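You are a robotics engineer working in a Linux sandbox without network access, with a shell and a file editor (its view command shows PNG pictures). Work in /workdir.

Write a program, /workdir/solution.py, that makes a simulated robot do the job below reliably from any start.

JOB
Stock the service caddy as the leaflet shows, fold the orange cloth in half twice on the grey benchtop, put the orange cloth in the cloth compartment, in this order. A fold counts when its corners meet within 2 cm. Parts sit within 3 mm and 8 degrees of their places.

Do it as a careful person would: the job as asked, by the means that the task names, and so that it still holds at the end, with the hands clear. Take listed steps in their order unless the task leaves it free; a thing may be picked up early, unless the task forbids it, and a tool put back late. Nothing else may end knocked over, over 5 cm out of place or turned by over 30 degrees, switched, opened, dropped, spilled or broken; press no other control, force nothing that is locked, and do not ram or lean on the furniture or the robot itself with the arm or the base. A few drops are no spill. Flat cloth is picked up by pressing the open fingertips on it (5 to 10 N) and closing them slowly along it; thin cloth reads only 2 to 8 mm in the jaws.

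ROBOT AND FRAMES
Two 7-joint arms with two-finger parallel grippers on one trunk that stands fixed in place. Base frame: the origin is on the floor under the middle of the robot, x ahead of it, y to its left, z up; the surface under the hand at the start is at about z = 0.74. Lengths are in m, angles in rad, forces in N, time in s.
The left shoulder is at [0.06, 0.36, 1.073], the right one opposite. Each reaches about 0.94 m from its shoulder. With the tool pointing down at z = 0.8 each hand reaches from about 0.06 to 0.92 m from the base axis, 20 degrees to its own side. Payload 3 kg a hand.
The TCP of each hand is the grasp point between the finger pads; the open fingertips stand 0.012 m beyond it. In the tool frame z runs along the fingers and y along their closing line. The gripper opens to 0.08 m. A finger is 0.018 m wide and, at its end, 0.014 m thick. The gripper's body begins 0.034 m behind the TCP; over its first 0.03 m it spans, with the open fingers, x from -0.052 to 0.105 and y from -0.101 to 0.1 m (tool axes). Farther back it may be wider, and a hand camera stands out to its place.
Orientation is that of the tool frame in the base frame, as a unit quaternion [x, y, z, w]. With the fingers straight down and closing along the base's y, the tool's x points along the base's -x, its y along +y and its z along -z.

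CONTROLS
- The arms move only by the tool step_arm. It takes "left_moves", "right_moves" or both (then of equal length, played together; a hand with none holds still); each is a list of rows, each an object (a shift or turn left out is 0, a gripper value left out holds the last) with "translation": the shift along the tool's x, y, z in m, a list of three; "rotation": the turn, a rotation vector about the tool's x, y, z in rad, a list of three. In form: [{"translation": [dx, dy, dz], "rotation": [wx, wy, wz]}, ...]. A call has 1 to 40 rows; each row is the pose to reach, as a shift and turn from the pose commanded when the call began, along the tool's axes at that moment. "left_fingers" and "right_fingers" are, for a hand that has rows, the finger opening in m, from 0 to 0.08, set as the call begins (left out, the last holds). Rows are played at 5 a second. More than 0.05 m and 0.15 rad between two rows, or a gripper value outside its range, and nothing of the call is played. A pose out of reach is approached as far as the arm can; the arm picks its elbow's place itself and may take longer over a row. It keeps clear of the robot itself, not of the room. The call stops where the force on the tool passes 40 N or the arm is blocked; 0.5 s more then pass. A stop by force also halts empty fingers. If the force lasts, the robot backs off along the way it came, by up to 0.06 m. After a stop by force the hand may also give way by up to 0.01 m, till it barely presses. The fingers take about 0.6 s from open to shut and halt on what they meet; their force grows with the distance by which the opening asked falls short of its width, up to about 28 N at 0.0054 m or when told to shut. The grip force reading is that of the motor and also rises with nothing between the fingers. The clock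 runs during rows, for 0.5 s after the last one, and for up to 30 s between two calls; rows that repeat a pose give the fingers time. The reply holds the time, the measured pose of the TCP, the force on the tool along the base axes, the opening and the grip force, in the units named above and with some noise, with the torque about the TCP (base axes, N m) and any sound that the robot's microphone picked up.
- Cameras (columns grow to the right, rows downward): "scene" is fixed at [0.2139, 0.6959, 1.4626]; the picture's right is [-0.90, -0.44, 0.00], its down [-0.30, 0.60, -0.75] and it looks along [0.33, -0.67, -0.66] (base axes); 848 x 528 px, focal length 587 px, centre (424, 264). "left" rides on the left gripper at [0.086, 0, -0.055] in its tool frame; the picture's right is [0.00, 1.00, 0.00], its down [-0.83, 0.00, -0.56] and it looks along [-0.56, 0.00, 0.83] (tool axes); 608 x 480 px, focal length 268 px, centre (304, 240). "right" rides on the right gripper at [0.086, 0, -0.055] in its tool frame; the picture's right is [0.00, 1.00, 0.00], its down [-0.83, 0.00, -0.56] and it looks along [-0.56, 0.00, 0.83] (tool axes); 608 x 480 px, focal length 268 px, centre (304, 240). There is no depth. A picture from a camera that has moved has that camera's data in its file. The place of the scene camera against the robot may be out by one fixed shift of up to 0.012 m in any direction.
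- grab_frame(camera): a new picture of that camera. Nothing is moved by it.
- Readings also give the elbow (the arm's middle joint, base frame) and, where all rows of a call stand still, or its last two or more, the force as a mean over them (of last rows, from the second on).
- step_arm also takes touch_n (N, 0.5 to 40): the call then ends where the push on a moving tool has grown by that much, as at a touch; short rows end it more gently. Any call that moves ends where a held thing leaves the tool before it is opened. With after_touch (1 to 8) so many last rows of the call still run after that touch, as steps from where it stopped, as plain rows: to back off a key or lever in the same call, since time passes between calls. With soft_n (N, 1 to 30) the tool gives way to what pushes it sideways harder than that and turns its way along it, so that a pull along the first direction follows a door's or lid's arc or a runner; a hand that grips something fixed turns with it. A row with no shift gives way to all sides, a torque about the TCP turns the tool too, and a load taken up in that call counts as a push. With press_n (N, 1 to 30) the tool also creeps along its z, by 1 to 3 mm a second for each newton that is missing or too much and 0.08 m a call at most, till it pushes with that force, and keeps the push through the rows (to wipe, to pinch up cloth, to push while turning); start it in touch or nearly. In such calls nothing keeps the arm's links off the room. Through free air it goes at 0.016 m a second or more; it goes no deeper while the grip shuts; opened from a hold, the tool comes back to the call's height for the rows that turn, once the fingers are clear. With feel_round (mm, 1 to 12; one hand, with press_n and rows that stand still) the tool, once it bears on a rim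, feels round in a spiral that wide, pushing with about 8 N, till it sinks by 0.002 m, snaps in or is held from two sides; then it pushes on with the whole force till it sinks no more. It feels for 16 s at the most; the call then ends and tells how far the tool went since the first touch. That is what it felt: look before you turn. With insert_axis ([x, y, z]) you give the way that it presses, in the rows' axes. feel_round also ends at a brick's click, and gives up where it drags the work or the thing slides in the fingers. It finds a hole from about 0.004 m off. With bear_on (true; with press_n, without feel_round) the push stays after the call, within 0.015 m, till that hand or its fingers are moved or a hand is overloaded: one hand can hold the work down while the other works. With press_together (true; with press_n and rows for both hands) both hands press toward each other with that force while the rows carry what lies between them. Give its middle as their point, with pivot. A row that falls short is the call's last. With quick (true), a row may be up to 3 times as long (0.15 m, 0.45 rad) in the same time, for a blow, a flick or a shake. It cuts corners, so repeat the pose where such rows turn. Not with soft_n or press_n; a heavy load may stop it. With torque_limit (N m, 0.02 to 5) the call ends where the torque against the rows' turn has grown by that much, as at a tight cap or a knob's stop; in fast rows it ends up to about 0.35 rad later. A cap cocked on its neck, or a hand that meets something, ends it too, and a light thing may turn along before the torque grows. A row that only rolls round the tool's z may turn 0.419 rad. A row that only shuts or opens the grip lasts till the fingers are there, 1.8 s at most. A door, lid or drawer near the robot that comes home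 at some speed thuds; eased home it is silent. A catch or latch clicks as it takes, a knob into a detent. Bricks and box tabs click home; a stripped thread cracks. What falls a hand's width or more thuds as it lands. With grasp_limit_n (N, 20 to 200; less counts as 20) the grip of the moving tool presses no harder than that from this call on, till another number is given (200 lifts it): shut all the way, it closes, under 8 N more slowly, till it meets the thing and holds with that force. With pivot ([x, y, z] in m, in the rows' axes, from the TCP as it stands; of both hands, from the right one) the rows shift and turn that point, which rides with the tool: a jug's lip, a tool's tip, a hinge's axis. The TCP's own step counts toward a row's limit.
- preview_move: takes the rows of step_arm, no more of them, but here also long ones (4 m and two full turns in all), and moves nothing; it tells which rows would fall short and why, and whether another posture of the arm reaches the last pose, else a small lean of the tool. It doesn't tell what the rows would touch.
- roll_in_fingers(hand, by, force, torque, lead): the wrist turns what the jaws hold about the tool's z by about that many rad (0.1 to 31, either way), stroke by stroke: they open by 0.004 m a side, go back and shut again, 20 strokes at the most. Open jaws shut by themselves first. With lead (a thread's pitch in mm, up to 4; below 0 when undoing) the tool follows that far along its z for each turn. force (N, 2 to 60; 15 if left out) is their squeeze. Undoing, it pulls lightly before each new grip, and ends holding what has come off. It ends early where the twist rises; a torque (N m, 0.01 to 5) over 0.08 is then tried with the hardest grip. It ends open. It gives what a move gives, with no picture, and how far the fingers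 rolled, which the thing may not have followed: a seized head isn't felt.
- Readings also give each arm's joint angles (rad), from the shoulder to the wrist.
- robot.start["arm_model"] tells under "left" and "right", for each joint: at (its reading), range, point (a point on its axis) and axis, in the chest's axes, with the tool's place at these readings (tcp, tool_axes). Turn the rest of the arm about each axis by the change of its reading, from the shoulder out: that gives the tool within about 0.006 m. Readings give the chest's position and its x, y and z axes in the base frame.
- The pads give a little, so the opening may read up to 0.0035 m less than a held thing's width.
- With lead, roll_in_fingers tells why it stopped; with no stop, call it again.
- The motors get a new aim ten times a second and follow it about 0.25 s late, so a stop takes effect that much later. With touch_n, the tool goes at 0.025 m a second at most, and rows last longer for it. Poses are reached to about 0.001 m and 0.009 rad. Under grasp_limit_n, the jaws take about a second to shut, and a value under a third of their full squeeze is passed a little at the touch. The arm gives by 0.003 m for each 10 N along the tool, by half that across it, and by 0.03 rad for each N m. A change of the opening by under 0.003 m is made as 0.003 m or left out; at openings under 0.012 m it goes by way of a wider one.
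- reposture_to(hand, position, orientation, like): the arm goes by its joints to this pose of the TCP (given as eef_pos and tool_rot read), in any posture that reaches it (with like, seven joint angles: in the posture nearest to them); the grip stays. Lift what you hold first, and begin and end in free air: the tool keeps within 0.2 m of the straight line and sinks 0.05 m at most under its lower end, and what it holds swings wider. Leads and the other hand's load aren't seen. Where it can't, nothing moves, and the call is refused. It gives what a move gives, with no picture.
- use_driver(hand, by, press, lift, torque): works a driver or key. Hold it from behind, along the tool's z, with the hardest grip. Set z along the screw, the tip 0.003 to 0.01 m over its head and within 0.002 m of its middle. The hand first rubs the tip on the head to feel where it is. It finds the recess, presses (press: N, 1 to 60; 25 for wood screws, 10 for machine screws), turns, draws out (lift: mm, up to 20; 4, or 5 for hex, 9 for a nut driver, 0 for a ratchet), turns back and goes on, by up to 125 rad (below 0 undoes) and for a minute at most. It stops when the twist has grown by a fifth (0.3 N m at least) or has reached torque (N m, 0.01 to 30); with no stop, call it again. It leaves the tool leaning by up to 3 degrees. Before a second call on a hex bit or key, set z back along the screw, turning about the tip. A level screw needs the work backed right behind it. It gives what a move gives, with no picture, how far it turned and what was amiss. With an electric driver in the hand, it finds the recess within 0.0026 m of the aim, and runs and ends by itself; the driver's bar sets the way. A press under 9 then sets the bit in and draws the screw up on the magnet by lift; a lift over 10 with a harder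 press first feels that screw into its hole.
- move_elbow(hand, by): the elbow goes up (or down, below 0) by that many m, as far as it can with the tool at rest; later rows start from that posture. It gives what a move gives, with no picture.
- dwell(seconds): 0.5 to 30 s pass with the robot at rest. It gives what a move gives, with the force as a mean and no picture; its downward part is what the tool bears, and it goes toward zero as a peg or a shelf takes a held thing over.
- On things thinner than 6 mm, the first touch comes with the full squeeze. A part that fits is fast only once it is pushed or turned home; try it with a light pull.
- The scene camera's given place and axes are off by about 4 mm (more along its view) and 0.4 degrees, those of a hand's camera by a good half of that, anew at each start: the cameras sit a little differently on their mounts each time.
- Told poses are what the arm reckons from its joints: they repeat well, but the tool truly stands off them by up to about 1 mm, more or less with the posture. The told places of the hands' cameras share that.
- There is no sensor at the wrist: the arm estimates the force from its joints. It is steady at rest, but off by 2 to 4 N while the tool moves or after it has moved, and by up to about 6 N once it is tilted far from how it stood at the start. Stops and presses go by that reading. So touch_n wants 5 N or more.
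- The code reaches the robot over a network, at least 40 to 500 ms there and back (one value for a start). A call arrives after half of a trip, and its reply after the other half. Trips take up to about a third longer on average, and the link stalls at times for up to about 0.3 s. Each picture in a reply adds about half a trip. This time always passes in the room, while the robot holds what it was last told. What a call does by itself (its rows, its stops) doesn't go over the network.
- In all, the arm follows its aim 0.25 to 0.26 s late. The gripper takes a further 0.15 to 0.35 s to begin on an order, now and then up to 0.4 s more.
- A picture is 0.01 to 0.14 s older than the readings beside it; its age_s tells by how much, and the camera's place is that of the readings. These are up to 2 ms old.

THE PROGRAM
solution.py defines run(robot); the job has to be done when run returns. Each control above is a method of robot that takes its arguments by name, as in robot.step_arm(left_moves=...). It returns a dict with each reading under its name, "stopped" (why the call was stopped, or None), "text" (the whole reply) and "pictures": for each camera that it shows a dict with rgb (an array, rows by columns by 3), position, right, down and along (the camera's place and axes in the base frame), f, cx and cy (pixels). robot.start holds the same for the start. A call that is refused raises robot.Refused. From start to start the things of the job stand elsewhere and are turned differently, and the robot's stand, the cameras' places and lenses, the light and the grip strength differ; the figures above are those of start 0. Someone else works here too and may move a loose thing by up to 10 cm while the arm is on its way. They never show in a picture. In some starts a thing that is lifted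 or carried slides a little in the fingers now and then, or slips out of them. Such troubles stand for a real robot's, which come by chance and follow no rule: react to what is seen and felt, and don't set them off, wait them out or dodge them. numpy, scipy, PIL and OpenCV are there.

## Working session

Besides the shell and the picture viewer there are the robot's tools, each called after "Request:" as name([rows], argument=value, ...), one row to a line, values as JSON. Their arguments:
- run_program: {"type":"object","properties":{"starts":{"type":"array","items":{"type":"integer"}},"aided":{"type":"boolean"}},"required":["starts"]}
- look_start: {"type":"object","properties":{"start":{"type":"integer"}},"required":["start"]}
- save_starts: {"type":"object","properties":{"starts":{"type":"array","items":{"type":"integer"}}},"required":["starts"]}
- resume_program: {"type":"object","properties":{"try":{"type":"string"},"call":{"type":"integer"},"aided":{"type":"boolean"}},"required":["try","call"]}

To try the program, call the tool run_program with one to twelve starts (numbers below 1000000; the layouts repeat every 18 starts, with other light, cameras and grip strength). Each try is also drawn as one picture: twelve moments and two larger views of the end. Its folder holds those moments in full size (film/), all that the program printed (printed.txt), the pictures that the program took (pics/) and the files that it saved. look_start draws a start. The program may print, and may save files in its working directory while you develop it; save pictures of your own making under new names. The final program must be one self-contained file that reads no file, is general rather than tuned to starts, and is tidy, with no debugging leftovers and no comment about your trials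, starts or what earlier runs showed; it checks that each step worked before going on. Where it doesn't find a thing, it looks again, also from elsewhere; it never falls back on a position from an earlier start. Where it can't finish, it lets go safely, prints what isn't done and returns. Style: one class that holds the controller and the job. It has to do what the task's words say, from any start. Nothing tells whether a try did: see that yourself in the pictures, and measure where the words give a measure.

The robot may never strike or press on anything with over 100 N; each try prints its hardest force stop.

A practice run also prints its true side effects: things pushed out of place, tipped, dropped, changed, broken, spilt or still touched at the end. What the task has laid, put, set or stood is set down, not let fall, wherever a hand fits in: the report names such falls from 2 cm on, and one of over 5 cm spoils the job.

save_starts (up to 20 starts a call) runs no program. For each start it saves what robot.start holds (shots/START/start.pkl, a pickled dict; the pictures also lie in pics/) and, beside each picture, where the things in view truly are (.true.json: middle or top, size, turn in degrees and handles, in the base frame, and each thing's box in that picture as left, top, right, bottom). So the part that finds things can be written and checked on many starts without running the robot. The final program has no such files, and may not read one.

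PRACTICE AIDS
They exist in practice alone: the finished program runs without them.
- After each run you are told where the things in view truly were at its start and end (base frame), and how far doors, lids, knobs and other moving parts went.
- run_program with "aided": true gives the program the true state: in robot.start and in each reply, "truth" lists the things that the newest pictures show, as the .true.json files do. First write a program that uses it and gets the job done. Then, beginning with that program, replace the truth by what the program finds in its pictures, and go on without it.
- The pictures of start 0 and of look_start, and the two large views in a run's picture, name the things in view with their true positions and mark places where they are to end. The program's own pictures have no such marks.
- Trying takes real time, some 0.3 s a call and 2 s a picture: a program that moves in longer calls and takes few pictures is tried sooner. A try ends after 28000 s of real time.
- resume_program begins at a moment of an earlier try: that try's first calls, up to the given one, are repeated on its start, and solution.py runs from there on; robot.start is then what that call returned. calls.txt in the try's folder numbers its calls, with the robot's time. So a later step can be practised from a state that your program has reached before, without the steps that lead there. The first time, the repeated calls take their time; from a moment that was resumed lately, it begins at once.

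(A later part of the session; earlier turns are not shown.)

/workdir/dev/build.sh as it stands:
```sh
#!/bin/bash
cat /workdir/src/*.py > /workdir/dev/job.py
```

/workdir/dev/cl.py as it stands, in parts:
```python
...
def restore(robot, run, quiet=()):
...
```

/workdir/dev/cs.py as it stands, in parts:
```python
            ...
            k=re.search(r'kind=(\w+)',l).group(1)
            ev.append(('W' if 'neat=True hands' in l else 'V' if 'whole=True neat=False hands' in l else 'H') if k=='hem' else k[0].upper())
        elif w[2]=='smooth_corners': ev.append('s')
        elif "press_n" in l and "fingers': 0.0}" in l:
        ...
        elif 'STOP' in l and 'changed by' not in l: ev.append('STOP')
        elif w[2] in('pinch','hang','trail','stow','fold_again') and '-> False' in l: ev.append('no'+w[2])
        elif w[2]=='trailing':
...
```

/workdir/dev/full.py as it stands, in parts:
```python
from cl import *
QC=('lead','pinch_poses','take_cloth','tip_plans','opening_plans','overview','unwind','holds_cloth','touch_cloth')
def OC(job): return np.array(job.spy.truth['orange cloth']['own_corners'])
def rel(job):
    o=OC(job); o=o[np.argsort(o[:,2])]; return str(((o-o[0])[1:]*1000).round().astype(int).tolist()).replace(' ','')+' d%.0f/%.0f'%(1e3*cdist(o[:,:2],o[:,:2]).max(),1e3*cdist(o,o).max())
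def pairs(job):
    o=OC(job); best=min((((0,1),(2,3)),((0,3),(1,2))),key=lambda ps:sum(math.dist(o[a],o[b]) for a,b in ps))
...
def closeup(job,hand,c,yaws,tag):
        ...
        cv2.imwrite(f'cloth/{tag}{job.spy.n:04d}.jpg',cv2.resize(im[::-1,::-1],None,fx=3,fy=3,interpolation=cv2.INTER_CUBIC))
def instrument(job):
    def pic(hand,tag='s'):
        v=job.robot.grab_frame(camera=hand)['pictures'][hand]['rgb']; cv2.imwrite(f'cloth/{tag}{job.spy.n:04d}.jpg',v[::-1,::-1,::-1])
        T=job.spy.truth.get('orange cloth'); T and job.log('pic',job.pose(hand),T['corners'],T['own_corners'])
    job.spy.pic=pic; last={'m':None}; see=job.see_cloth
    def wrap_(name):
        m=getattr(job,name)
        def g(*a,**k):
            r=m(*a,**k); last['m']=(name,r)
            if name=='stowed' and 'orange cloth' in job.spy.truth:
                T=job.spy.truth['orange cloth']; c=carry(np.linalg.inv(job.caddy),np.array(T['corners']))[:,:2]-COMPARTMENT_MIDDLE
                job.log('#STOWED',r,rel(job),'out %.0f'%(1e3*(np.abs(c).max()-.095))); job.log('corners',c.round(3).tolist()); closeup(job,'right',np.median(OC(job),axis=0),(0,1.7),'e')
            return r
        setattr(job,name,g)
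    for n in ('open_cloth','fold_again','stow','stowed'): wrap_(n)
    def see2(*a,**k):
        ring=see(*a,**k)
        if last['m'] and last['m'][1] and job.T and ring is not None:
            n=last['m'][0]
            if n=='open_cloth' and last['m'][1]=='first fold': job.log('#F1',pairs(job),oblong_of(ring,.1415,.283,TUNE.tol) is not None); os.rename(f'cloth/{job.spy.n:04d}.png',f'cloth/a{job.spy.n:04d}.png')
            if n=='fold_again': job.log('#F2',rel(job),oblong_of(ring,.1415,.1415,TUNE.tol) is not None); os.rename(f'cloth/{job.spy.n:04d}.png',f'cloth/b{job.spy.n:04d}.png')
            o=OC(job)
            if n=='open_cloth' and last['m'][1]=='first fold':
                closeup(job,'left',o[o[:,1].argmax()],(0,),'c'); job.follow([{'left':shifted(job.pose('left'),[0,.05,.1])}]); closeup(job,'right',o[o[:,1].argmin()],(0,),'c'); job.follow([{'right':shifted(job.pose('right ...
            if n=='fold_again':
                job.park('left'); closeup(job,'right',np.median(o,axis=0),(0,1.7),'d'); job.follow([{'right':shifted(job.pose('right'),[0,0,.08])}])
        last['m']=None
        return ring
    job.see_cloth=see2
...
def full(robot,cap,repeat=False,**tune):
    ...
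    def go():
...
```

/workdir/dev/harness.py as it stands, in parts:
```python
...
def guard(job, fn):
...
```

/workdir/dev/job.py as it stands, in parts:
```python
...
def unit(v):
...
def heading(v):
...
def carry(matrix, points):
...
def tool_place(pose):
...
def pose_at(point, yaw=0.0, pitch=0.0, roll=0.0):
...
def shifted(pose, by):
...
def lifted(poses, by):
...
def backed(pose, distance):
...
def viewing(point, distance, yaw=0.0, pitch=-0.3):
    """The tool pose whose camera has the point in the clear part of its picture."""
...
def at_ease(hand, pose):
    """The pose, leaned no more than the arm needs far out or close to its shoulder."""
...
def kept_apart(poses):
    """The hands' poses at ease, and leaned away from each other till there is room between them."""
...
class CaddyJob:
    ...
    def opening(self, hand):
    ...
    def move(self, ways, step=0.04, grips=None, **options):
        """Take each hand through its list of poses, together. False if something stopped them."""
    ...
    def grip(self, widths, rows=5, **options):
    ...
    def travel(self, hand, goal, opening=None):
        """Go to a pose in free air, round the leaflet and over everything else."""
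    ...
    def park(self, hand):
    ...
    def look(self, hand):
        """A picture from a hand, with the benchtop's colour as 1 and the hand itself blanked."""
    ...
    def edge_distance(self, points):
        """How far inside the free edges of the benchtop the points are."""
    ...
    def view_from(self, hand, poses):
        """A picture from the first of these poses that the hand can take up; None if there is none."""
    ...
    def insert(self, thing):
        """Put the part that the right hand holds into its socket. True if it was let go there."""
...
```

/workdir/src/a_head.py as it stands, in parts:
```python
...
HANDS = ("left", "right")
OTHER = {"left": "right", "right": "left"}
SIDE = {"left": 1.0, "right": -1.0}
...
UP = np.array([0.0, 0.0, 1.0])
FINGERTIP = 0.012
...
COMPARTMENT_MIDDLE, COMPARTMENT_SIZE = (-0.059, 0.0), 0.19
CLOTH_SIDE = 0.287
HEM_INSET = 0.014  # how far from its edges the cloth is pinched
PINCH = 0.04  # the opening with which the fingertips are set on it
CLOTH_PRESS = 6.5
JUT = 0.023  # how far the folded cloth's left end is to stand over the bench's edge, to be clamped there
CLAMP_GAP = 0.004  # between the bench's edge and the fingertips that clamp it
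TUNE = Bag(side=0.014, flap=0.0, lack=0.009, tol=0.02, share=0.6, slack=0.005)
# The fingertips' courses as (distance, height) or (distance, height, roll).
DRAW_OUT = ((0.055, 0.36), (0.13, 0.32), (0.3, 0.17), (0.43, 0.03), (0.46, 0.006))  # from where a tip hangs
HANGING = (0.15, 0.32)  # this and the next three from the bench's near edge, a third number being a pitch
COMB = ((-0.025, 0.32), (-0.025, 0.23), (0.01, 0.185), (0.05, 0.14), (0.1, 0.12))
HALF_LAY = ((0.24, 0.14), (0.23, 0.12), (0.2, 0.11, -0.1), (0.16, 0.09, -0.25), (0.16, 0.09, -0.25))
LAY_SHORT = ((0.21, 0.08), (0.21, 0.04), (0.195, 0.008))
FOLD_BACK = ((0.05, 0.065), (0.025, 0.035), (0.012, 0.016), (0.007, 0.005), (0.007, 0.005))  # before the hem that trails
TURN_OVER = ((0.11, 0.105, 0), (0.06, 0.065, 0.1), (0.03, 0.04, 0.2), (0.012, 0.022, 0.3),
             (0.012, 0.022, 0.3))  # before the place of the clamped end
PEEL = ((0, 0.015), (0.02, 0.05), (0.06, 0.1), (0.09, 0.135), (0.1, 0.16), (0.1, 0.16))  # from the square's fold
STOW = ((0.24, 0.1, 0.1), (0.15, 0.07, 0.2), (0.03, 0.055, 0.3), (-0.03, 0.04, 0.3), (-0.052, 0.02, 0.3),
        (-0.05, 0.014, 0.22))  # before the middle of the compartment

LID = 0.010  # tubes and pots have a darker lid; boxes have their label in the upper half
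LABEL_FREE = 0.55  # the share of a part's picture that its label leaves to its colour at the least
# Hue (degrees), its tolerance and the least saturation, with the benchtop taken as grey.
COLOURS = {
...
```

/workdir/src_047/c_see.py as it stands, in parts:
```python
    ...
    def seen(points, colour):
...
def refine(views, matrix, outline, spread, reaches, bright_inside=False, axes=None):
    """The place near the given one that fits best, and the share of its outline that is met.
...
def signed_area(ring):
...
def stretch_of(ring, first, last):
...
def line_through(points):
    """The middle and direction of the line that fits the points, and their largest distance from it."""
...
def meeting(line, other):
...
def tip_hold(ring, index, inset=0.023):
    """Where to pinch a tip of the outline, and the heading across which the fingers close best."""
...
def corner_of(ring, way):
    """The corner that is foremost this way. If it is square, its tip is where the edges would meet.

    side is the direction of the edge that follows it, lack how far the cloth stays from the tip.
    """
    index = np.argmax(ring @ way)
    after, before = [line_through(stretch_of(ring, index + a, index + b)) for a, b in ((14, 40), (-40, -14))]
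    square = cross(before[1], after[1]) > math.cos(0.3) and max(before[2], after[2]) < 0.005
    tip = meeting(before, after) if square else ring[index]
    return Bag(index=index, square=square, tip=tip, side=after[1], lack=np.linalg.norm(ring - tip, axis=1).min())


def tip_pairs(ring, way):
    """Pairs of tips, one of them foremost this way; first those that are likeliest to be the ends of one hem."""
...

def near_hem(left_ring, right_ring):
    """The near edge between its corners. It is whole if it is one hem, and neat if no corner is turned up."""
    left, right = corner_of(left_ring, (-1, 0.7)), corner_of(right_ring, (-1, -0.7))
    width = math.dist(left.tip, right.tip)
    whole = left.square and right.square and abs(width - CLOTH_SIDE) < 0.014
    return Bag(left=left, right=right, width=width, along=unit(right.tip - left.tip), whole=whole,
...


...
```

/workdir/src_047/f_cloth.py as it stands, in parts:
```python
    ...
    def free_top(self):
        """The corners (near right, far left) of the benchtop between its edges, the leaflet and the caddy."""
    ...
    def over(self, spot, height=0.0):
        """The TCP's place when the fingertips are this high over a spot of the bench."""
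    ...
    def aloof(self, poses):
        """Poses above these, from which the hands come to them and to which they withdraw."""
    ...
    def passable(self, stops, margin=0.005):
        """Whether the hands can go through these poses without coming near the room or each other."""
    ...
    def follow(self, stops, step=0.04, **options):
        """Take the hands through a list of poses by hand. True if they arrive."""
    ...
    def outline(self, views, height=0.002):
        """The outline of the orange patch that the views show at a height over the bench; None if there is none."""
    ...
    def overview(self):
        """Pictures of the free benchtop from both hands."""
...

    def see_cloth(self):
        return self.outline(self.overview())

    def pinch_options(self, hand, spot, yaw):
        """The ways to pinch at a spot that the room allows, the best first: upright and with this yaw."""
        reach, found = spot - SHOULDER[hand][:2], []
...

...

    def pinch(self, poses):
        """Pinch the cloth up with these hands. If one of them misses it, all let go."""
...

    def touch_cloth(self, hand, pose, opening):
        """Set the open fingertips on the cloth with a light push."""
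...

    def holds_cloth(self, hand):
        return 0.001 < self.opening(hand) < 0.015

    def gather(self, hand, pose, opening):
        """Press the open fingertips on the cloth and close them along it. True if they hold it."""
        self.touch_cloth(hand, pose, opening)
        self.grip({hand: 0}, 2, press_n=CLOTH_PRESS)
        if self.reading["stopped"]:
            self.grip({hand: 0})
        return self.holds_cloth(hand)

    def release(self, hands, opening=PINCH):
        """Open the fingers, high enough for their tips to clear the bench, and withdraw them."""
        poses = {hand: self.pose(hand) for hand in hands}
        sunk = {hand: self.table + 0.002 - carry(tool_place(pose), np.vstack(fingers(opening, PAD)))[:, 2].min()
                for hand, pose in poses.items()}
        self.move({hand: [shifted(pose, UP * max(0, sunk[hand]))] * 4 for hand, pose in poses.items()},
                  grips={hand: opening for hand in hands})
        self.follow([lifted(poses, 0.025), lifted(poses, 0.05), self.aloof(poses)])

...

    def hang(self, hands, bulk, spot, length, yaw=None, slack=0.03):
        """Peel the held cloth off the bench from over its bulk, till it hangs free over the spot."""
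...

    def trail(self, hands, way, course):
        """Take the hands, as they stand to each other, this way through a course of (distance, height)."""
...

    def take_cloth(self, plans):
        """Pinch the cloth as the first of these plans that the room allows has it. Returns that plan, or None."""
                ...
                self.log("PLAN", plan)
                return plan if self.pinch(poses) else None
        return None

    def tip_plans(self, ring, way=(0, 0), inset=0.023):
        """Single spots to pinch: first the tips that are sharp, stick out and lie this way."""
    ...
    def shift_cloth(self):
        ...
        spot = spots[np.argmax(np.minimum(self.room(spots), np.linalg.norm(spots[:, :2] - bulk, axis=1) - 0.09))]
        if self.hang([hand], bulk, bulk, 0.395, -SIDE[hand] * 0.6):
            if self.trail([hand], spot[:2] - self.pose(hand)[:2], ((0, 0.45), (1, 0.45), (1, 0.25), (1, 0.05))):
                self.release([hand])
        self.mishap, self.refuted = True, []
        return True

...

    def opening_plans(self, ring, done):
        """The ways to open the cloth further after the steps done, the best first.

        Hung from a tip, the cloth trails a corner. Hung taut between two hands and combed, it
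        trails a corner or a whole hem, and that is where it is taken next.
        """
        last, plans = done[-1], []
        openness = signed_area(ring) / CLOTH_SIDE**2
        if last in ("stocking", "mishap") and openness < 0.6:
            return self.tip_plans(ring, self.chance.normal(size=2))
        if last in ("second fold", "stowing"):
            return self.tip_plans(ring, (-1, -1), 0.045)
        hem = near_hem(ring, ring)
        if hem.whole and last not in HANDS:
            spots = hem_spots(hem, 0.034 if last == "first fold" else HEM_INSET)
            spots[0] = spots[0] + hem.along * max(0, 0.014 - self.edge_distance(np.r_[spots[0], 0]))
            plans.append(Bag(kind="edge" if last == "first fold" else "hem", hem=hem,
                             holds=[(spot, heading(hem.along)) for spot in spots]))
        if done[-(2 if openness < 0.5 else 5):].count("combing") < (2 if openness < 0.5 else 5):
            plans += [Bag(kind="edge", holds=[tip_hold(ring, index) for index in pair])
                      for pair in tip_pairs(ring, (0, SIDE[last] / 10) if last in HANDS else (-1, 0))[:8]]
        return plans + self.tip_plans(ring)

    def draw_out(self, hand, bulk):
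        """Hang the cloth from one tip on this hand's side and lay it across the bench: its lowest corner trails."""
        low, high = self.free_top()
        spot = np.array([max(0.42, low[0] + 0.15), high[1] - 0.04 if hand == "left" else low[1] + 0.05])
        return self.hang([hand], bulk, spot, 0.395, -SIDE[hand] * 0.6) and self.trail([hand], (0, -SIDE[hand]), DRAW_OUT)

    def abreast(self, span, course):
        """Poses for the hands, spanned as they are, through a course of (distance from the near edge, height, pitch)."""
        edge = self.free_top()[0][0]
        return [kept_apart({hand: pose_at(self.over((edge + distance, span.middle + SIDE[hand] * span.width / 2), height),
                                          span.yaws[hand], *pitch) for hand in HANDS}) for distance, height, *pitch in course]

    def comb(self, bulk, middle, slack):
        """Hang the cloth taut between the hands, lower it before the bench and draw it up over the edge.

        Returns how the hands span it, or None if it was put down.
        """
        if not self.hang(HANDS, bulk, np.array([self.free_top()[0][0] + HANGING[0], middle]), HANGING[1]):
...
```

View /tmp/a.png

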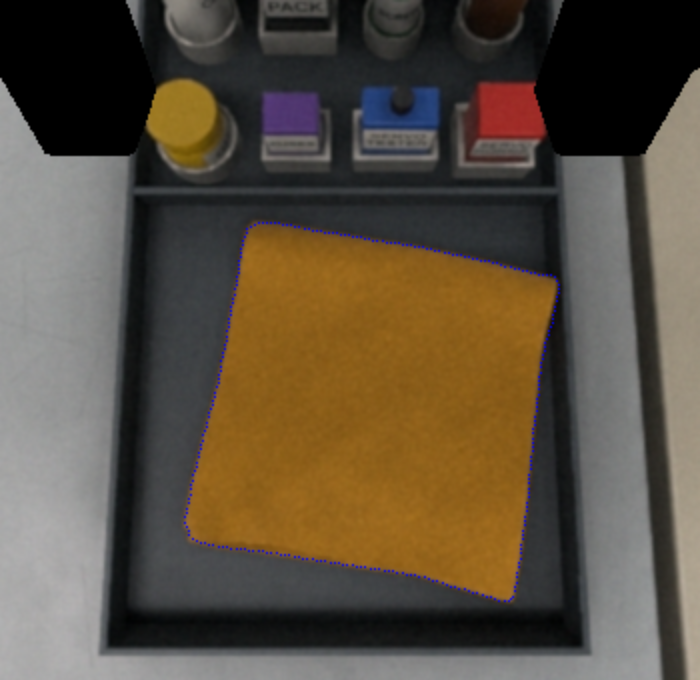

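```bash
cd /workdir; python3 dev/cs.py '047_*' | sed -E 's/#(s|j|m|leaf )[-0-9,]+( t-?[0-9]+)?//g; s/\[\[[^ ]*//g; s/ +/ /g' | cut -c1-420; grep -n "def park" -B3 -A5 src/d_ctrl.py | head -0; sed -n 60,90p src/e_parts.py; sed -n 395,472p src/e_parts.py
```

```text
18: t331 |176:.22 T |188:.48 E |204:.32 E w0 |230:.31 T w358! |243:.43 E w371! |260:.36 E SLIP |276:.26 |279:.26 |282:.26 |285:.26 |288:.26 |291:.26 |294:.26 |297:.26 |300:.26 |303:.26 |306:.26 |309:.26 |312:.26 |315:.26 |318:.26 |321:.26 |324:.26 |327:.26 |330:.26 |333:.26 |336:.26 |339:.26 |342:.26 |345:.26 |348:.26 |351:.26 |354:.26 |357:.26 |360:.26 |363:.26 |366:.26 |369:.26 |372:.26 |375:.26 |378:.26 |381:.26 |
19: t340 |191:.24 T |203:.3 E |219:.32 E |235:.32 T w99! |248:.44 E |264:.86 H tr:5,1/263 |283:.5 E |299:.77 H tr:0,1/267 |318:.51 E nohang |332:.14 T w99 |344:.25 E |360:.26 E w76 |376:.27 T |388:.27 E |404:.37 E w23! |421:.41 T STOP T1000
20: t290 |164:.23 T |176:.46 E |192:.58 H tr:12,6/275 |211:.53 E w3 |232:.68 H STOP tr:2,1/284 tr:6,1/281 |257:.46 #F1 + |273:.24 #F2 d26/42 + w85 #STOWED - d85/87 out 2 |299:.26 T |311:.22 E |328:.25 E |344:.33 T |356:.39 E |373:.23 E |389:.59 H tr:6,2/287 |408:.44 #F1 - E |430:.63 H T1001
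21: t360 |205:.18 T |217:.34 E w74 w66 |233:.26 T |245:.26 E w104 SLIP |261:.28 E w48 |277:.29 T |289:.25 E w64 w91! |306:.31 E |322:.83 H tr:1,8/276 tr:2,7/283 |347:.49 #F1 + nofold_again |357:.49 H tr:x,x/227 |376:.27 E |393:.39 E |410:.6 E |426:.81 E |442:.73 E T1003
22: t318 |172:.25 T |184:.44 E |200:.85 H tr:6,2/291 |219:.52 #F1 + |235:.26 #F2 d18/32 + #STOWED - d54/54 out 5 |261:.28 T |273:.26 E |290:.27 E |306:.43 T |318:.32 E w0 w53 |339:.56 E w92 |356:.65 E |372:.66 H tr:5,2/264 |391:.51 E STOP w0! w19! |415:.78 E STOP w197! w9 T1004
23: t490 |270:.21 T |282:.35 E w21! |299:.37 E w0 |325:.42 T |337:.3 E w256! nohang |352:.18 T w27! |365:.34 E |381:.38 E |397:.77 E STOP |413:.74 E w0 STOP w21! |435:.74 H tr:4,1/287 |454:.46 #F1 + T1002
24: t265 |164:.22 T |176:.4 E w22! |193:.5 E w232! w0 |215:.71 H tr:7,1/270 |234:.48 #F1 - E w85 |256:.31 E w63 |272:.3 T |284:.26 E |301:.18 T |313:.41 E w47 |329:.66 H SLIP |345:.27 T |357:.39 E |373:.74 H SLIP |389:.34 T |401:.33 E |417:.41 E |433:.73 H T1000
25: t256 |158:.23 T |170:.33 E |186:.36 E w0 |207:.73 H tr:2,3/281 |226:.47 #F1 + |243:.25 #F2 d13/16 + #STOWED - d30/30 out 0 |269:.28 T |281:.24 E w62 |297:.43 E |314:.57 E |330:.28 T w22! |343:.31 E |359:.6 H tr:11,1/254 |378:.5 E |394:.69 E |410:.64 E |426:.46 T |438:.33 E T1002
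26: t280 |166:.29 T |178:.38 E |194:.32 E w0 |215:.71 H tr:7,2/274 |234:.51 E w0 |255:.74 E w2 |276:.7 H tr:9,12/278 |295:.59 E w0 SLIP |317:.72 E |333:.69 H tr:10,2/279 |352:.48 E nohang |366:.2 T |378:.44 E nohang |392:.18 T |404:.2 E |420:.55 E |437:.23 T T1001
27: t280 |166:.23 T w79 |178:.42 E |194:.57 E |210:.78 H tr:7,5/283 |229:.49 #F1 - E |251:.45 E |267:.34 T |279:.33 E |295:.71 E w104 |311:.79 H tr:2,6/288 |330:.49 #F1 + |346:.25 #F2 d14/36 + #STOWED - d45/47 out 1 |372:.27 T |384:.25 E |401:.27 E w22! |418:.69 E w0 |439:.76 H T1001
28: t247 |150:.21 T |162:.37 E |178:.39 E w22! |195:.79 H tr:8,7/277 tr:9,6/267 |221:.49 E w0! w0! nopinch |237:.47 T |249:.39 E STOP |266:.35 T |278:.39 E |295:.56 E |311:.76 H tr:8,1/273 |330:.44 #F1 - E |353:.55 E |369:.56 E |385:.91 H w24! tr:1,8/283 tr:2,8/286 |412:.5 #F1 + |428:.26 #F2 d22/26 + #STOWED - d43/43 out -0 |454:.3 T T1003
30: t270 |153:.24 T |166:.4 E |182:.51 E w0 SLIP |203:.28 T |215:.5 E w0 w97 |236:.46 E |252:.84 H tr:1,1/287 |271:.49 #F1 + |288:.26 #F2 d16/27 + #STOWED + d41/41 out 2 |317:.29 T |329:.4 E |345:.55 E |361:.72 H tr:9,2/262 |381:.5 E STOP |397:.63 E w0 w0 SLIP nohang |421:.57 T |433:.4 E w218! STOP T1002

    def bench_spots(self, pitch):
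        half = np.r_[BENCH_SIZE, 0] / 2 + [0.004, 0.004, 0]
        spots = carry(self.bench, block(-half, half, pitch))
        return spots[np.minimum(caddy_distance(self.caddy, spots), leaflet_distance(self.leaflet, spots)) > 0.005]

    def on_support(self, spots):
        """The spots at the level of what bears a part there: the bench, the compartment's floor or the rims."""
        local = carry(np.linalg.inv(self.caddy), spots)
        inside = (np.abs(local[:, :2]) < np.array(CADDY_SIZE[:2]) / 2).all(1)
        level = np.where(local[:, 0] < COMPARTMENT_MIDDLE[0] + COMPARTMENT_SIZE / 2, CADDY_FLOOR, SOCKET_RIM)
        return np.c_[spots[:, :2], self.table + inside * level]

    def edge_distance(self, points):
        """How far inside the free edges of the benchtop the points are."""
        local = carry(np.linalg.inv(self.bench), points)
        return np.minimum(local[..., 0] + BENCH_SIZE[0] / 2, BENCH_SIZE[1] / 2 - local[..., 1])

    def cloth_distance(self, points):
        return np.linalg.norm(points[:, None, :2] - self.heap[None, :, :2], axis=2).min(1, initial=1)

    def cloth_spots(self, views, z):
        """The spots over the bench at which every view that has them shows the cloth."""
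        spots = self.bench_spots(0.006) + UP * z
        shown = np.stack([sample(likeness(view, "orange"), pixels(view, spots)) for view in views], 1)
        spots = spots[np.nan_to_num(mean_seen(shown, 0)) > 0.75]
        for matrix in self.places.values():
            spots = spots[np.linalg.norm((spots - matrix[:3, 3])[:, :2], axis=1) > 0.02]
        return spots

    def view_from(self, hand, poses):
            yaw = self.socket_yaw(thing)
            above = shifted(self.setting(hand, self.socket(thing, self.caddy)[:3, 3], yaw), UP * (depth + 0.03))
            if self.near(hand, above, 0.03):
                self.move({hand: [above]}, step=0.015)
            else:
                self.travel(hand, above)
            if not self.still_held(hand) or tries == 2:
                break
            view = self.look(hand)
            self.measure_held(hand, view, askew=tries > 0)
            caddy = self.find_sockets(view, [carry(self.tool(hand) @ self.held[hand].matrix, thing.points)])
            home = self.setting(hand, self.socket(thing, caddy)[:3, 3], self.socket_yaw(thing))
            if not self.near(hand, shifted(home, UP * (depth + 0.03)), 0.03):
                continue
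            tries += 1
            self.move({hand: [shifted(home, UP * (depth + 0.005))] * 2}, step=0.015)
            self.move({hand: [shifted(home, UP * -0.001)]}, step=0.004, touch_n=9)
            if not self.still_held(hand):
                break
            if self.pose(hand)[2] < home[2] + 0.008:
                self.let_go(hand, self.held[hand].width + 0.009)
                return True
            self.move({hand: [shifted(self.pose(hand), UP * 0.015)]}, step=0.01)
        if self.still_held(hand):
            self.set_aside(hand)
        return False

    def seated(self, thing, view):
        """Whether the view shows the part home in its socket; it then counts as stocked."""
        def outline(v, matrix):
            points, directions = part_outline(thing, v, matrix)
            return points[points[:, 2] > SOCKET_RIM], directions[points[:, 2] > SOCKET_RIM]

        goal = self.socket(thing, self.find_sockets(view, [carry(self.socket(thing, self.caddy), thing.points)]))
        (matrix, share), (_, on_rim) = [refine([view], place(UP * z) @ goal, outline, (0.001, 0.001, 0.001, 0, 0, 0), (4, 2, 1.5))
                                        for z in (0, SOCKET_RIM - CADDY_FLOOR)]
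        coloured = thing.key.colour == "black" or part_scores(thing, view, matrix, np.zeros((1, 3)))[0] > 0.15
        if coloured and share > max(0.45, on_rim) and np.linalg.norm(matrix[:3, 3] - goal[:3, 3]) < 0.004:
            self.places[thing.name] = self.socket(thing, self.caddy)
            self.stocked.add(thing.name)
        return thing.name in self.stocked

    def search(self, thing, setbacks):
        """Look for a part, the harder the more often it has been missed: in its socket and under the cloth too."""
        if thing.name in self.last_seen and setbacks == 1 and self.check_socket(thing):
            return
        if setbacks >= 2 and setbacks % 2 == 0:
            any(self.shift_cloth() for _ in range(3))
        self.scan(thorough=setbacks % 2 == 1)

    def check_socket(self, thing):
        """Whether a look from above shows the part in its socket."""
        goal = self.socket(thing, self.caddy)
        view = self.view_from("right", [viewing(goal[:3, 3] + UP * 0.03, distance, 1.2, 0.1) for distance in (0.17, 0.2, 0.25)])
        return view is not None and self.seated(thing, view)

    def stock(self, thing):
        setbacks = 0
        for _ in range(14):
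            if thing.name not in self.places:
                self.search(thing, setbacks)
                setbacks += 1
            if thing.name in self.places and lies(self.places[thing.name]):
                self.inspect(thing)
            if thing.name in self.places and thing.name not in self.stocked:
                grasp = self.pick(thing)
                if grasp is None:
                    self.note(thing, None)
                    self.mishap = True
                elif not grasp.inserts:
                    self.set_aside(grasp.hand)
                elif self.insert(thing):
                    self.seated(thing, self.look("right"))
            if thing.name in self.stocked:
                return
            if setbacks > 7:
                break
        raise RuntimeError(f"the {thing.name} could not be stocked")
```

```bash
cd /workdir; python3 - <<'E'
import re
p='src/a_head.py'; s=open(p).read()
a=s.index('CLOTH_SIDE ='); b=s.index('LID = ')
s=s[:a]+'''CLOTH_SIDE = 0.287
HALF = CLOTH_SIDE / 2
HEM_INSET = 0.013  # how far from its edges the cloth is pinched
PINCH = 0.04  # the opening with which the fingertips are set on it
CLOTH_PRESS = 6.5
JUT = 0.022  # how far the folded cloth is to stand over the bench's left edge, to be clamped there
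CLAMP_GAP = 0.004  # between that edge and the fingertips that clamp it
CLAMP_DEPTH = 0.024  # how deep the hanging square is clamped
TUNE = Bag(side=0.016, lack=0.009, tol=0.006, middle=0.04, press=6.5)
# The fingertips' courses as (distance, height), some with the hand's lean as a third number.
DRAW_OUT = ((0.055, 0.36), (0.13, 0.32), (0.3, 0.17), (0.43, 0.03), (0.46, 0.006))  # from where a tip hangs
HANGING = (0.15, 0.32)  # this and the next two from the bench's near edge
COMB = ((-0.025, 0.32), (-0.025, 0.23), (0.01, 0.185), (0.05, 0.14), (0.1, 0.12))
COMB_DOUBLED = ((0.1, 0.18), (-0.025, 0.18), (-0.025, 0.1), (0, 0.08), (0.04, 0.06), (0.1, 0.05), (0.16, 0.04),
                (0.19, 0.025), (0.2, 0.008))
DRAG = ((-0.012, 0.03, -1.3), (-0.04, 0.075, -0.9), (-0.07, 0.1, -0.6))  # this and the next from its left edge
PEEL = ((-0.004, 0.03, -1.3), (0.016, 0.07, -0.8), (0.056, 0.12, -0.3), (0.076, 0.17, 0))
TURN_OVER = ((-0.11, 0.115, -0.1), (-0.06, 0.07, 0.1), (-0.03, 0.04, 0.2), (-0.012, 0.022, 0.3),
             (-0.012, 0.022, 0.3))  # from the place where the clamped end is to lie
STOW = ((0.26, 0.16, 0), (0.24, 0.1, 0.1), (0.15, 0.07, 0.2), (0.03, 0.055, 0.3), (-0.02, 0.04, 0.3),
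        (-0.041, 0.02, 0.3), (-0.04, 0.014, 0.22))  # from the middle of the compartment

'''+s[b:]
open(p,'w').write(s)

p='src/c_see.py'; s=open(p).read()
a=s.index('def near_hem'); 
s=s[:a]+'''def near_hem(ring):
    """The near edge between its corners. It is whole if it is one hem, and neat if no corner is turned up."""
    left, right = corner_of(ring, (-1, 0.7)), corner_of(ring, (-1, -0.7))
    width = math.dist(left.tip, right.tip)
    whole = left.square and right.square and abs(width - CLOTH_SIDE) < 0.017
    return Bag(left=left, right=right, width=width, along=unit(right.tip - left.tip), whole=whole,
               neat=whole and max(left.lack, right.lack) < TUNE.lack)


def hem_holds(hem, inset):
    """Where the left and the right hand pinch the ends of a hem, so far inside it."""
    return [(corner.tip + inset * square_to(hem.along) + side * TUNE.side * hem.along, heading(hem.along))
            for corner, side in ((hem.left, 1), (hem.right, -1))]


def middle_holds(ring, hem):
    """Where they pinch the middles of the sides that rise from a hem; None unless it lies flat up to there."""
    spots = []
    for corner, side in ((hem.left, -1), (hem.right, 1)):
        edge = stretch_of(ring, *sorted(corner.index + side * np.array([12, 85])))
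        _, direction, crookedness = line_through(edge)
        if crookedness > 0.005:
            return None
        middle = edge[np.argmin(np.abs(np.linalg.norm(edge - corner.tip, axis=1) - HALF))]
        spots.append(middle + HEM_INSET * square_to(direction))
    flat = abs(math.dist(*spots) + 2 * HEM_INSET - CLOTH_SIDE) < 0.02
    return [(spot, heading(hem.along)) for spot in spots] if flat else None


def oblong_of(ring, length):
    """The outline as an oblong of this length and half the cloth's width; None if it is nothing like it.

    corners is where its sides meet, counter-clockwise from the far left, and excess by how much
    each side that begins there is too long.
    """
    box = cv2.boxPoints(cv2.minAreaRect(ring.astype(np.float32)))
    box = box[::1 if signed_area(box) > 0 else -1]
    box = np.roll(box, -np.argmax(box.sum(1)), 0)
    ends = (ring @ unit(unit(box - np.roll(box, 1, 0)) + unit(box - np.roll(box, -1, 0))).T).argmax(0)
    tips, counts, sides = ring[ends], (np.roll(ends, -1) - ends) % len(ring), np.array([HALF, length] * 2)
    misses = np.r_[np.linalg.norm(tips - np.roll(tips, -1, 0), axis=1) - sides,
                   np.linalg.norm(tips[:2] - tips[2:], axis=1) - math.hypot(HALF, length)]
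    if np.abs(misses).max() > 0.025 or signed_area(ring) < 0.93 * signed_area(tips):
        return None
    lines = [line_through(stretch_of(ring, end + 10, end + count - 10)) for end, count in zip(ends, counts)]
    corners = np.array([meeting(a, b) for a, b in zip(lines[-1:] + lines, lines)])
    return Bag(corners=corners, excess=np.linalg.norm(corners - np.roll(corners, -1, 0), axis=1) - sides,
               lack=cdist(corners, ring).min(1), crookedness=np.array([line[2] for line in lines]))
'''
s=s.replace('''    """The corner that is foremost this way. If it is square, its tip is where the edges would meet.

    side is the direction of the edge that follows it, lack how far the cloth stays from the tip.
    """''','''    """The corner that is foremost this way.

    If it is square, its tip is where the edges would meet, and lack how far the cloth stays from there.
    """''').replace('tip=tip, side=after[1], lack','tip=tip, lack')
open(p,'w').write(s)

p='src/f_cloth.py'; s=open(p).read()
def sub(a,b,new):
    global s
    i=s.index(a); j=s.index(b,i) if b else len(s); s=s[:i]+new+s[j:]
sub('    def see_cloth','    def pinch_options','''    def see_compartment(self):
        """The outline of the cloth as a look down on its compartment shows it; None if it shows none."""
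        middle = carry(self.caddy, np.r_[COMPARTMENT_MIDDLE, 0])
        poses = [at_ease("right", viewing(middle, distance, 0, -0.45)) for distance in (0.26, 0.3, 0.35)]
        view = self.view_from("right", poses)
        return None if view is None else self.outline([view], 0.012)

    def see_cloth(self):
        """The outline of the cloth, wherever it lies; None if it is not to be seen."""
        ring = self.outline(self.overview())
        return self.see_compartment() if ring is None else ring

''')
sub('    def pinch(self','    def touch_cloth','''    def pinch(self, poses, opening):
        """Pinch the cloth up with these hands. If one of them misses it, all let go."""
        for hand in set(HANDS) - set(poses):
            self.park(hand)
        taken = self.follow([self.aloof(poses), lifted(poses, 0.03)], grips={hand: opening for hand in poses})
        for hand, pose in poses.items():
            taken = taken and (self.gather(hand, pose, opening) or self.gather(hand, pose, opening + 0.014))
        if not taken:
            self.release(list(poses))
        return taken

''')
sub('    def touch_cloth','    def release','''    def holds_cloth(self, hand):
        return 0.0005 < self.opening(hand) < 0.015

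    def gather(self, hand, pose, opening):
        """Press the open fingertips on the cloth and close them along it. True if they hold it well."""
        if abs(self.opening(hand) - opening) > 0.005:
            self.move({hand: [shifted(pose, UP * 0.03)]}, 0.015)
            self.grip({hand: opening}, 4)
        self.move({hand: [shifted(pose, UP * 0.003)]}, 0.005, touch_n=10)
        self.grip({hand: opening}, 3, press_n=TUNE.press)
        self.grip({hand: 0}, 2, press_n=TUNE.press)
        if self.reading["stopped"]:
            self.grip({hand: 0})
        return self.holds_cloth(hand) and self.opening(hand) > 0.001

''')
sub('        self.follow([lifted(poses, 0.025), lifted(poses, 0.05), self.aloof','    def hang','''        low = max(pose[2] for pose in poses.values()) < self.table + 0.12
        self.follow([lifted(poses, 0.025), lifted(poses, 0.05)] + [self.aloof(poses)] * low)

    def lead(self, stops, step=0.025):
        """Take the cloth through a list of poses by hand. True if all these hands arrive with it."""
        return self.follow(stops, step) and all(self.holds_cloth(hand) for hand in stops[0])

    def keep_hold(self):
        """After a mishap, hang the cloth high from the hand that holds it best. Returns that hand, or None."""
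        holder = max(filter(self.holds_cloth, HANDS), key=self.opening, default=None)
        for hand in HANDS:
            if hand != holder and self.opening(hand) < 0.015:
                self.release([hand])
        if holder is not None:
            self.park(OTHER[holder])
            pose = self.pose(holder)
            high = at_ease(holder, pose_at(self.over(pose, 0.41), pose[3]))
            self.follow([{holder: shifted(pose, UP * min(0.1, high[2] - pose[2]))}, {holder: high}], 0.025)
        return holder

''')
sub('    def trail','    def take_cloth','''    def trail(self, hand, start, way, course):
        """Take the cloth by one hand from a spot this way through a course of (distance, height), and let it go."""
        yaw = -SIDE[hand] * 0.6
        laid = self.lead([{hand: at_ease(hand, pose_at(self.over(start + distance * np.array(way), height), yaw))}
                          for distance, height in course], 0.02)
        self.release([hand])
        return laid

''')
s=s.replace('return plan if self.pinch(poses) else None','return plan if self.pinch(poses, TUNE.middle if plan.kind == "middle" else PINCH) else None')
sub('        if self.hang([hand], bulk, bulk, 0.395','        self.mishap, self.refuted = True','''        if self.hang([hand], bulk, bulk, 0.395, -SIDE[hand] * 0.6) or self.keep_hold():
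            start = self.pose(hand)[:2]
            self.trail(hand, start, spot[:2] - start, ((0, 0.45), (1, 0.45), (1, 0.25), (1, 0.05)))
''')
sub('    def opening_plans',None,'''    def opening_plans(self, ring, done):
        """The ways to get on with the cloth after the steps done, the best first.

        Hung from a tip, the cloth trails a corner. Hung taut between two hands and combed, it
        trails a corner or a whole hem. Once it lies flat from a hem to its middle, it can be folded.
        """
        last, plans = done[-1], []
        openness = signed_area(ring) / CLOTH_SIDE**2
        if last in ("stocking", "mishap") and openness < 0.45:
            return self.tip_plans(ring, self.chance.normal(size=2))
        if last in ("second fold", "stowing"):
            return self.tip_plans(ring, (-1, -1), 0.045)
        hem = near_hem(ring)
        holds = middle_holds(ring, hem) if hem.neat and openness > 0.6 else None
        if holds is not None:
            plans.append(Bag(kind="middle", hem=hem, holds=holds))
        if hem.whole and last not in HANDS and done[-3:] != ["hem"] * 3:
            holds = hem_holds(hem, 0.034 if openness < 0.55 else HEM_INSET)
            inward = hem.along * max(0, 0.014 - self.edge_distance(np.r_[holds[0][0], 0]))
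            plans.append(Bag(kind="hem", hem=hem, holds=[(holds[0][0] + inward, holds[0][1]), holds[1]]))
        patience = 2 if openness < 0.5 else 5
        if any(step not in ("pair", "hem") for step in done[-patience:]) and done[-3:] != ["hem"] * 3:
            plans += [Bag(kind="pair", holds=[tip_hold(ring, index) for index in pair])
                      for pair in tip_pairs(ring, (0, SIDE[last] / 10) if last in HANDS else (-1, 0))[:8]]
        return plans + self.tip_plans(ring)

    def hanging_spot(self, hand):
        """Where the cloth hangs from this hand before it is drawn across the bench."""
        low, high = self.free_top()
        return np.array([max(0.42, low[0] + 0.15), high[1] - 0.04 if hand == "left" else low[1] + 0.05])

    def draw_out(self, hand):
        """Lay the cloth that hangs from one hand across the bench: its lowest corner trails."""
        return self.trail(hand, self.hanging_spot(hand), (0, -SIDE[hand]), ((0, 0.395),) + DRAW_OUT)

    def abreast(self, middle, width, course):
        """Poses for the hands side by side, through a course of (distance from the near edge, height)."""
        edge = self.free_top()[0][0]
        yaws = {hand: self.pose(hand)[3] for hand in HANDS}
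        return [kept_apart({hand: pose_at(self.over((edge + distance, middle + SIDE[hand] * width / 2), height), yaws[hand])
                            for hand in HANDS}) for distance, height in course]

    def lay_out(self, bulk, widest):
        """Hang the cloth taut between the hands, comb it over the bench's near edge and lay it down."""
        low, high = self.free_top()
        middle = np.clip(0, low[1] + 0.28, high[1] - 0.24)
        if not self.hang(HANDS, bulk, np.array([low[0] + HANGING[0], middle]), HANGING[1]):
            return False
        taut = not self.follow(self.abreast(middle, widest, [HANGING]), 0.005, touch_n=7)
        width = self.pose("left")[1] - self.pose("right")[1] - 0.01 * taut
        self.log("#s%.0f" % (1e3 * width))
        if not all(self.holds_cloth(hand) for hand in HANDS):
            return False
        for end in np.arange(0.3, 0.15, -0.01):
            laying = self.abreast(middle, width, ((0.2, 0.12), (min(0.22, end), 0.12), (min(0.27, end), 0.06), (end, 0.008)))
            if self.passable(laying, 0.02):
                break
        if not self.lead(self.abreast(middle, width, (HANGING,) + COMB) + laying):
            return False
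        self.release(HANDS)
        return True

    def open_cloth(self, ring, done):
        """Work the cloth open by one step, or fold it if it lies flat. Returns the name of that step."""
        plan, bulk = self.take_cloth(self.opening_plans(ring, done)), ring.mean(0)
        if plan is None:
            return "mishap"
        spots, hand = np.array([spot for spot, _ in plan.holds]), plan.hands[0]
        if plan.kind == "middle":
            return "first fold" if self.fold_once(spots.mean(0)) else "mishap"
        if plan.kind == "tip":
            hung = self.hang([hand], bulk, self.hanging_spot(hand), 0.395, -SIDE[hand] * 0.6)
            return hand if hung and self.draw_out(hand) else "mishap"
        widest = math.dist(*spots) + CLOTH_SIDE - plan.hem.width if plan.kind == "hem" else 0.38
        return plan.kind if self.lay_out(bulk, widest) else "mishap"

    # ------------------------------------------------------------ folding and stowing the cloth

    def fold_once(self, bulk):
        """Lift the cloth by its middle, comb its halves together and lay them down by the bench's left edge."""
        low, high = self.free_top()
        middle = high[1] + JUT - HALF
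        if not (self.hang(HANDS, bulk, np.array([low[0] + COMB_DOUBLED[0][0], middle]), COMB_DOUBLED[0][1], slack=0.01)
                and self.lead(self.abreast(middle, CLOTH_SIDE - 2 * HEM_INSET - 0.008, COMB_DOUBLED), 0.02)):
            return False
        self.release(HANDS)
        return True

    def crosswise(self, start, way, course):
        """Poses for the left hand's fingertips from a spot this way through a course of (distance, height, roll)."""
        return [{"left": backed(pose_at(np.r_[start + distance * way, self.table + height], heading(square_to(way)), 0, roll),
                                FINGERTIP)} for distance, height, roll in course]

    def clamp(self, corners):
        """Clamp all layers of the folded cloth where it stands over the bench's left edge, with the left hand level.

        Returns the spot of that edge, the way into the cloth and the length that is clamped; None if it fails.
        """
        end, way = corners[:2].mean(0), unit(corners[2:].mean(0) - corners[:2].mean(0))
        leaf = -self.edge_distance(np.r_[end, 0]) - CLAMP_GAP
        self.log("#leaf %.0f" % (1e3 * leaf))
        if not 0.005 < leaf < 0.034:
            return None
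        edge, level = end + (leaf + CLAMP_GAP) * way, -math.pi / 2
        approach = self.crosswise(edge, way, ((-0.1, 0.22, -0.8), (-0.065, 0.032, level), (-0.045, 0, level)))
        self.park("right")
        if (self.follow(approach, grips={"left": 0.07})
                and self.follow(self.crosswise(edge, way, [(-CLAMP_GAP, 0, level)] * 2), 0.01, touch_n=12)):
            self.grip({"left": 0})
            self.log("#w%.1f" % (1e3 * self.opening("left")))
            if self.holds_cloth("left"):
                return Bag(edge=edge, way=way, leaf=leaf)
        self.grip({"left": 0.07})
        self.follow(approach[::-1])
        return None

    def fold_again(self, corners):
        """Draw the oblong's left half off the bench and turn it over onto the right half. True if it was let go there."""
        hold = self.clamp(corners)
        if hold is None or not self.lead(self.crosswise(hold.edge, hold.way, DRAG), 0.015):
            return False
        self.travel("right", at_ease("right", viewing(np.r_[hold.edge + 0.14 * hold.way, self.table], 0.26, 1.0, -0.1)))
        distance, height, roll = DRAG[-1]
        missing = 0.025
        for _ in range(4):
            distance -= missing
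            if not self.lead(self.crosswise(hold.edge, hold.way, [(distance, height, roll)] * 2), 0.01):
                return False
            ring = self.outline([self.look("right")])
            if ring is None:
                return False
            near, far = [corner_of(ring, (x, -1)).tip for x in (-0.7, 0.7)]
            missing = min(0.03, self.edge_distance(np.r_[(near + far) / 2, 0]) + JUT - HALF - 0.002)
            self.log("#j%.0f" % (1e3 * (JUT - missing)))
            if missing < 0.005:
                break
        self.park("right")
        way = square_to(unit(near - far)) * -1
        if not self.lead(self.crosswise(hold.edge, hold.way, [(-0.03, 0.125, -0.4)])
                         + self.crosswise((near + far) / 2 - hold.leaf * way, way, TURN_OVER), 0.02):
            return False
        self.grip({"left": 0.05}, 4)
        pose = self.pose("left")
        self.move({"left": [backed(pose, 0.03), shifted(backed(pose, 0.05), UP * 0.08)]}, 0.02)
        return True

    def hand_over(self, hold):
        """Hang the clamped square from the left hand, and take it by its side with the right. True if that holds it."""
        low, high = self.free_top()
        top = pose_at((max(0.42, low[0] + 0.13), min(0.03, high[1] - 0.2), self.table + 0.27), -math.pi / 2, 0.15)
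        if not self.lead(self.crosswise(hold.edge, hold.way, PEEL) + [{"left": top}] * 2, 0.02):
            return False
        side = carry(tool_place(top), [CLAMP_DEPTH - HALF / 2, 0, FINGERTIP - hold.leaf + HALF / 2])
        taking = backed(pose_at(side, math.pi / 2, math.pi / 2 - top[4]), FINGERTIP)
        before = pose_at(backed(taking, 0.1)[:3] + [0, -0.05, 0.03], math.pi / 2, 0.6)
        if not (self.follow([{"right": before}, {"right": backed(taking, 0.07)}], grips={"right": 0.08})
                and self.follow([{"right": taking}] * 2, 0.015)):
            return False
        self.grip({"right": 0})
        self.log("#w%.1f" % (1e3 * self.opening("right")))
        if not self.holds_cloth("right"):
            return False
        self.grip({"left": 0.05}, 4)
        self.follow([{"left": shifted(top, UP * 0.04)}, {"left": shifted(top, [0, 0.2, 0.08])}])
        return self.lead([{"right": pose_at(taking[:3], math.pi / 2)}] * 3)

    def stow(self, corners):
        """Trail the square over the caddy's wall into the compartment. True if it was let go there."""
        hold = self.clamp(corners)
        if hold is None or not self.hand_over(hold):
            return False
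        poses = [pose_at(self.over(carry(self.caddy, np.r_[np.add(COMPARTMENT_MIDDLE, (-0.007, distance)), 0]), height),
                         heading(self.caddy[:2, 0]), 0, roll) for distance, height, roll in STOW]
        if not self.lead([{"right": at_ease("right", pose)} for pose in poses], 0.02):
            return False
        self.release(["right"], 0.03)
        return True

    def stowed(self):
        """Whether a look from above shows the cloth as a neat square inside its compartment."""
        ring = self.see_compartment()
        square = None if ring is None else oblong_of(ring, HALF)
        self.log("#in", self.fig(square))
        if square is None or np.abs(square.excess).max() > 2 * TUNE.tol:
            return False
        local = carry(np.linalg.inv(self.caddy), np.c_[ring, np.full(len(ring), self.table)])
        return np.abs(local[:, :2] - COMPARTMENT_MIDDLE).max() < COMPARTMENT_SIZE / 2 + 0.002

    def pack_cloth(self, done=None):
        """Fold the cloth twice and stow it. Where a step has not come out right, the folding begins anew."""
        bench, share = refine(self.overview(), self.bench, bench_outline, (0.003, 0.003, 0, 0, 0, 0.005), (4, 2, 1.5), True)
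        if share > 0.5:
            self.bench = bench
        done = done or ["stocking"]
        for _ in range(70):
            ring = self.see_cloth()
            if ring is None:
                raise RuntimeError("the cloth is not to be seen")
            oblong, square = oblong_of(ring, CLOTH_SIDE), oblong_of(ring, HALF)
            if done[-1] == "first fold" and oblong is not None and np.abs(oblong.excess[::2]).max() < TUNE.tol:
                done.append("second fold" if self.fold_again(oblong.corners) else "mishap")
            elif done[-1] == "second fold" and square is not None and np.abs(square.excess).max() < 2 * TUNE.tol:
                done.append("stowing")
                if self.stow(square.corners) and self.stowed():
                    return
            else:
                done.append(self.open_cloth(ring, done))
            holder = self.keep_hold()
            if holder is not None:
                done.append(holder if self.draw_out(holder) else "mishap")
        raise RuntimeError("the cloth could not be folded and stowed")
''')
s=s.replace("way = square_to(unit(near - far)) * -1","way = square_to(unit(near - far)) * -1")
open(p,'w').write(s)

p='dev/full.py'; s=open(p).read()
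s=s.replace("oblong_of(ring,.1415,.283,TUNE.tol) is not None","fig(oblong_of(ring,CLOTH_SIDE))").replace("oblong_of(ring,.1415,.1415,TUNE.tol) is not None","fig(oblong_of(ring,HALF))")
s=s.replace("def instrument(job):\n","def fig(o): return 'none' if o is None else 'e%s l%s c%s'%tuple(','.join('%.0f'%(1e3*x) for x in v) for v in (o.excess,o.lack,o.crookedness))\ndef instrument(job):\n    job.fig=fig\n")
s=s.replace("'touch_cloth')","'abreast','crosswise','hanging_spot','see_compartment')")
a=s.index("            o=OC(job)\n            if n=='open_cloth' and last"); b=s.index("        last['m']=None\n        return ring")
s=s[:a]+s[b:]
s=s.replace("closeup(job,'right',np.median(OC(job),axis=0),(0,1.7),'e')","closeup(job,'right',np.median(OC(job),axis=0),(0,),'e')")
open(p,'w').write(s)
p='dev/cs.py'; s=open(p).read()
s=s.replace("ev.append(('W' if 'neat=True hands' in l else 'V' if 'whole=True neat=False hands' in l else 'H') if k=='hem' else k[0].upper())","ev.append(k[0].upper()+('v' if 'neat=False' in l else ''))")
s=s.replace("elif w[2]=='smooth_corners': ev.append('s')","elif w[2]=='keep_hold' and w[4]!='None': ev.append('KEEP')").replace("'stow','fold_again')","'stow','fold_again','fold_once','lay_out','hand_over')")
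open(p,'w').write(s)
E
python3 - <<'E'
import sys; sys.path.insert(0,'/workdir/dev')
import numpy as np
def square_to(w): return np.array([-w[1],w[0]])
near,far=np.array([0,0.]),np.array([1.,0]); print(square_to(near-far), 'want (0,-1)')
E
```

```text
[-0. -1.] want (0,-1)
```

```bash
cd /workdir; sed -i 's/way = square_to(unit(near - far)) \* -1/way = square_to(unit(near - far))/' src/f_cloth.py; sh dev/build.sh; cat > solution.py <<'E'
import sys; sys.path.insert(0,'/workdir/dev')
from full import *
def run(robot):
    job=restore(robot,'047',QC); instrument(job); job.spy.cap=job.spy.t+260; job.log('STOCKED'); guard(job,lambda:job.pack_cloth(["pair"]))
E
python3 -c "
import sys; sys.path.insert(0,'dev'); import job"
```

```text
(no output)
```

Request:
resume_program(try="047_start22", call=200, aided=true)

```text
start 22: the program ran to its end; ended at 444 s after 16 calls; force stops 0; side effects: none; picture: runs/053_start22/film.png
truly, at the start (base frame, m): white cleaner bottle middle [0.388, 0.097, 0.776], turned 80.0 degrees; black battery pack middle [0.663, 0.199, 0.769], turned 95.0 degrees; green screw tube middle [0.312, 0.223, 0.769], turned 31.0 degrees; brown oil bottle middle [0.49, 0.187, 0.77], turned -139.0 degrees; yellow grease pot middle [0.513, 0.105, 0.76], turned -59.0 degrees; purple fuse box middle [0.456, 0.128, 0.76], turned 144.0 degrees; blue servo tester middle [0.264, 0.255, 0.767], turned -75.0 degrees; red horn box middle [0.6, 0.226, 0.761], turned -58.0 degrees; orange cloth middle [0.364, -0.044, 0.758], its own corners [[0.476, -0.007, 0.741], [0.392, -0.078, 0.741], [0.278, -0.062, 0.741], [0.428, -0.013, 0.767]], 25% lying open; grey benchtop top [0.543, -0.125, 0.74], turned -90.0 degrees; cloth compartment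 top [0.396, -0.403, 0.744], turned -90.0 degrees; service caddy middle [0.455, -0.403, 0.752], turned -90.0 degrees; service caddy leaflet middle [0.729, -0.082, 0.873], turned -91.0 degrees
truly, at the end (base frame, m): white cleaner bottle middle [0.583, -0.334, 0.78], turned 137.0 degrees; black battery pack middle [0.584, -0.38, 0.773], turned -91.0 degrees; green screw tube middle [0.583, -0.428, 0.773], turned 97.0 degrees; brown oil bottle middle [0.583, -0.475, 0.774], turned -80.0 degrees; orange cloth middle [0.39, 0.171, 0.741], its own corners [[0.324, 0.02, 0.741], [0.324, 0.026, 0.744], [0.324, 0.32, 0.733], [0.322, 0.313, 0.731]], 50% lying open; grey benchtop top [0.543, -0.125, 0.74], turned -90.0 degrees; service caddy leaflet middle [0.729, -0.082, 0.873], turned -91.0 degrees; service caddy middle [0.455, -0.403, 0.752], turned -90.0 degrees
EXC TypeError("can't multiply sequence by non-int of type 'numpy.bool'")
```

```bash
cd /workdir; python3 dev/cs.py '053_*'; python3 dev/pick.py 5 280 '053_*::0abe'
```

```text
22: t402 |6:.85 M TypeError: can't multiply sequence by non-int of type 'numpy.bool' T444
```

View /tmp/a.png

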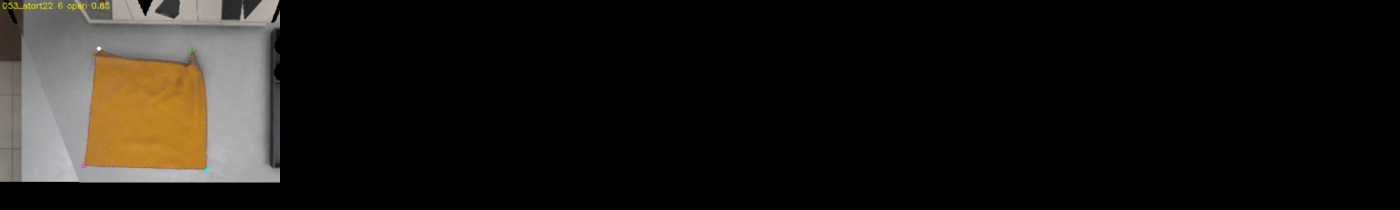

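```bash
cd /workdir; python3 - <<'E'
p='src/f_cloth.py'; s=open(p).read()
s=s.replace("+ [self.aloof(poses)] * low)","+ ([self.aloof(poses)] if low else []))")
open(p,'w').write(s)
E
sh dev/build.sh
```

```text
(no output)
```

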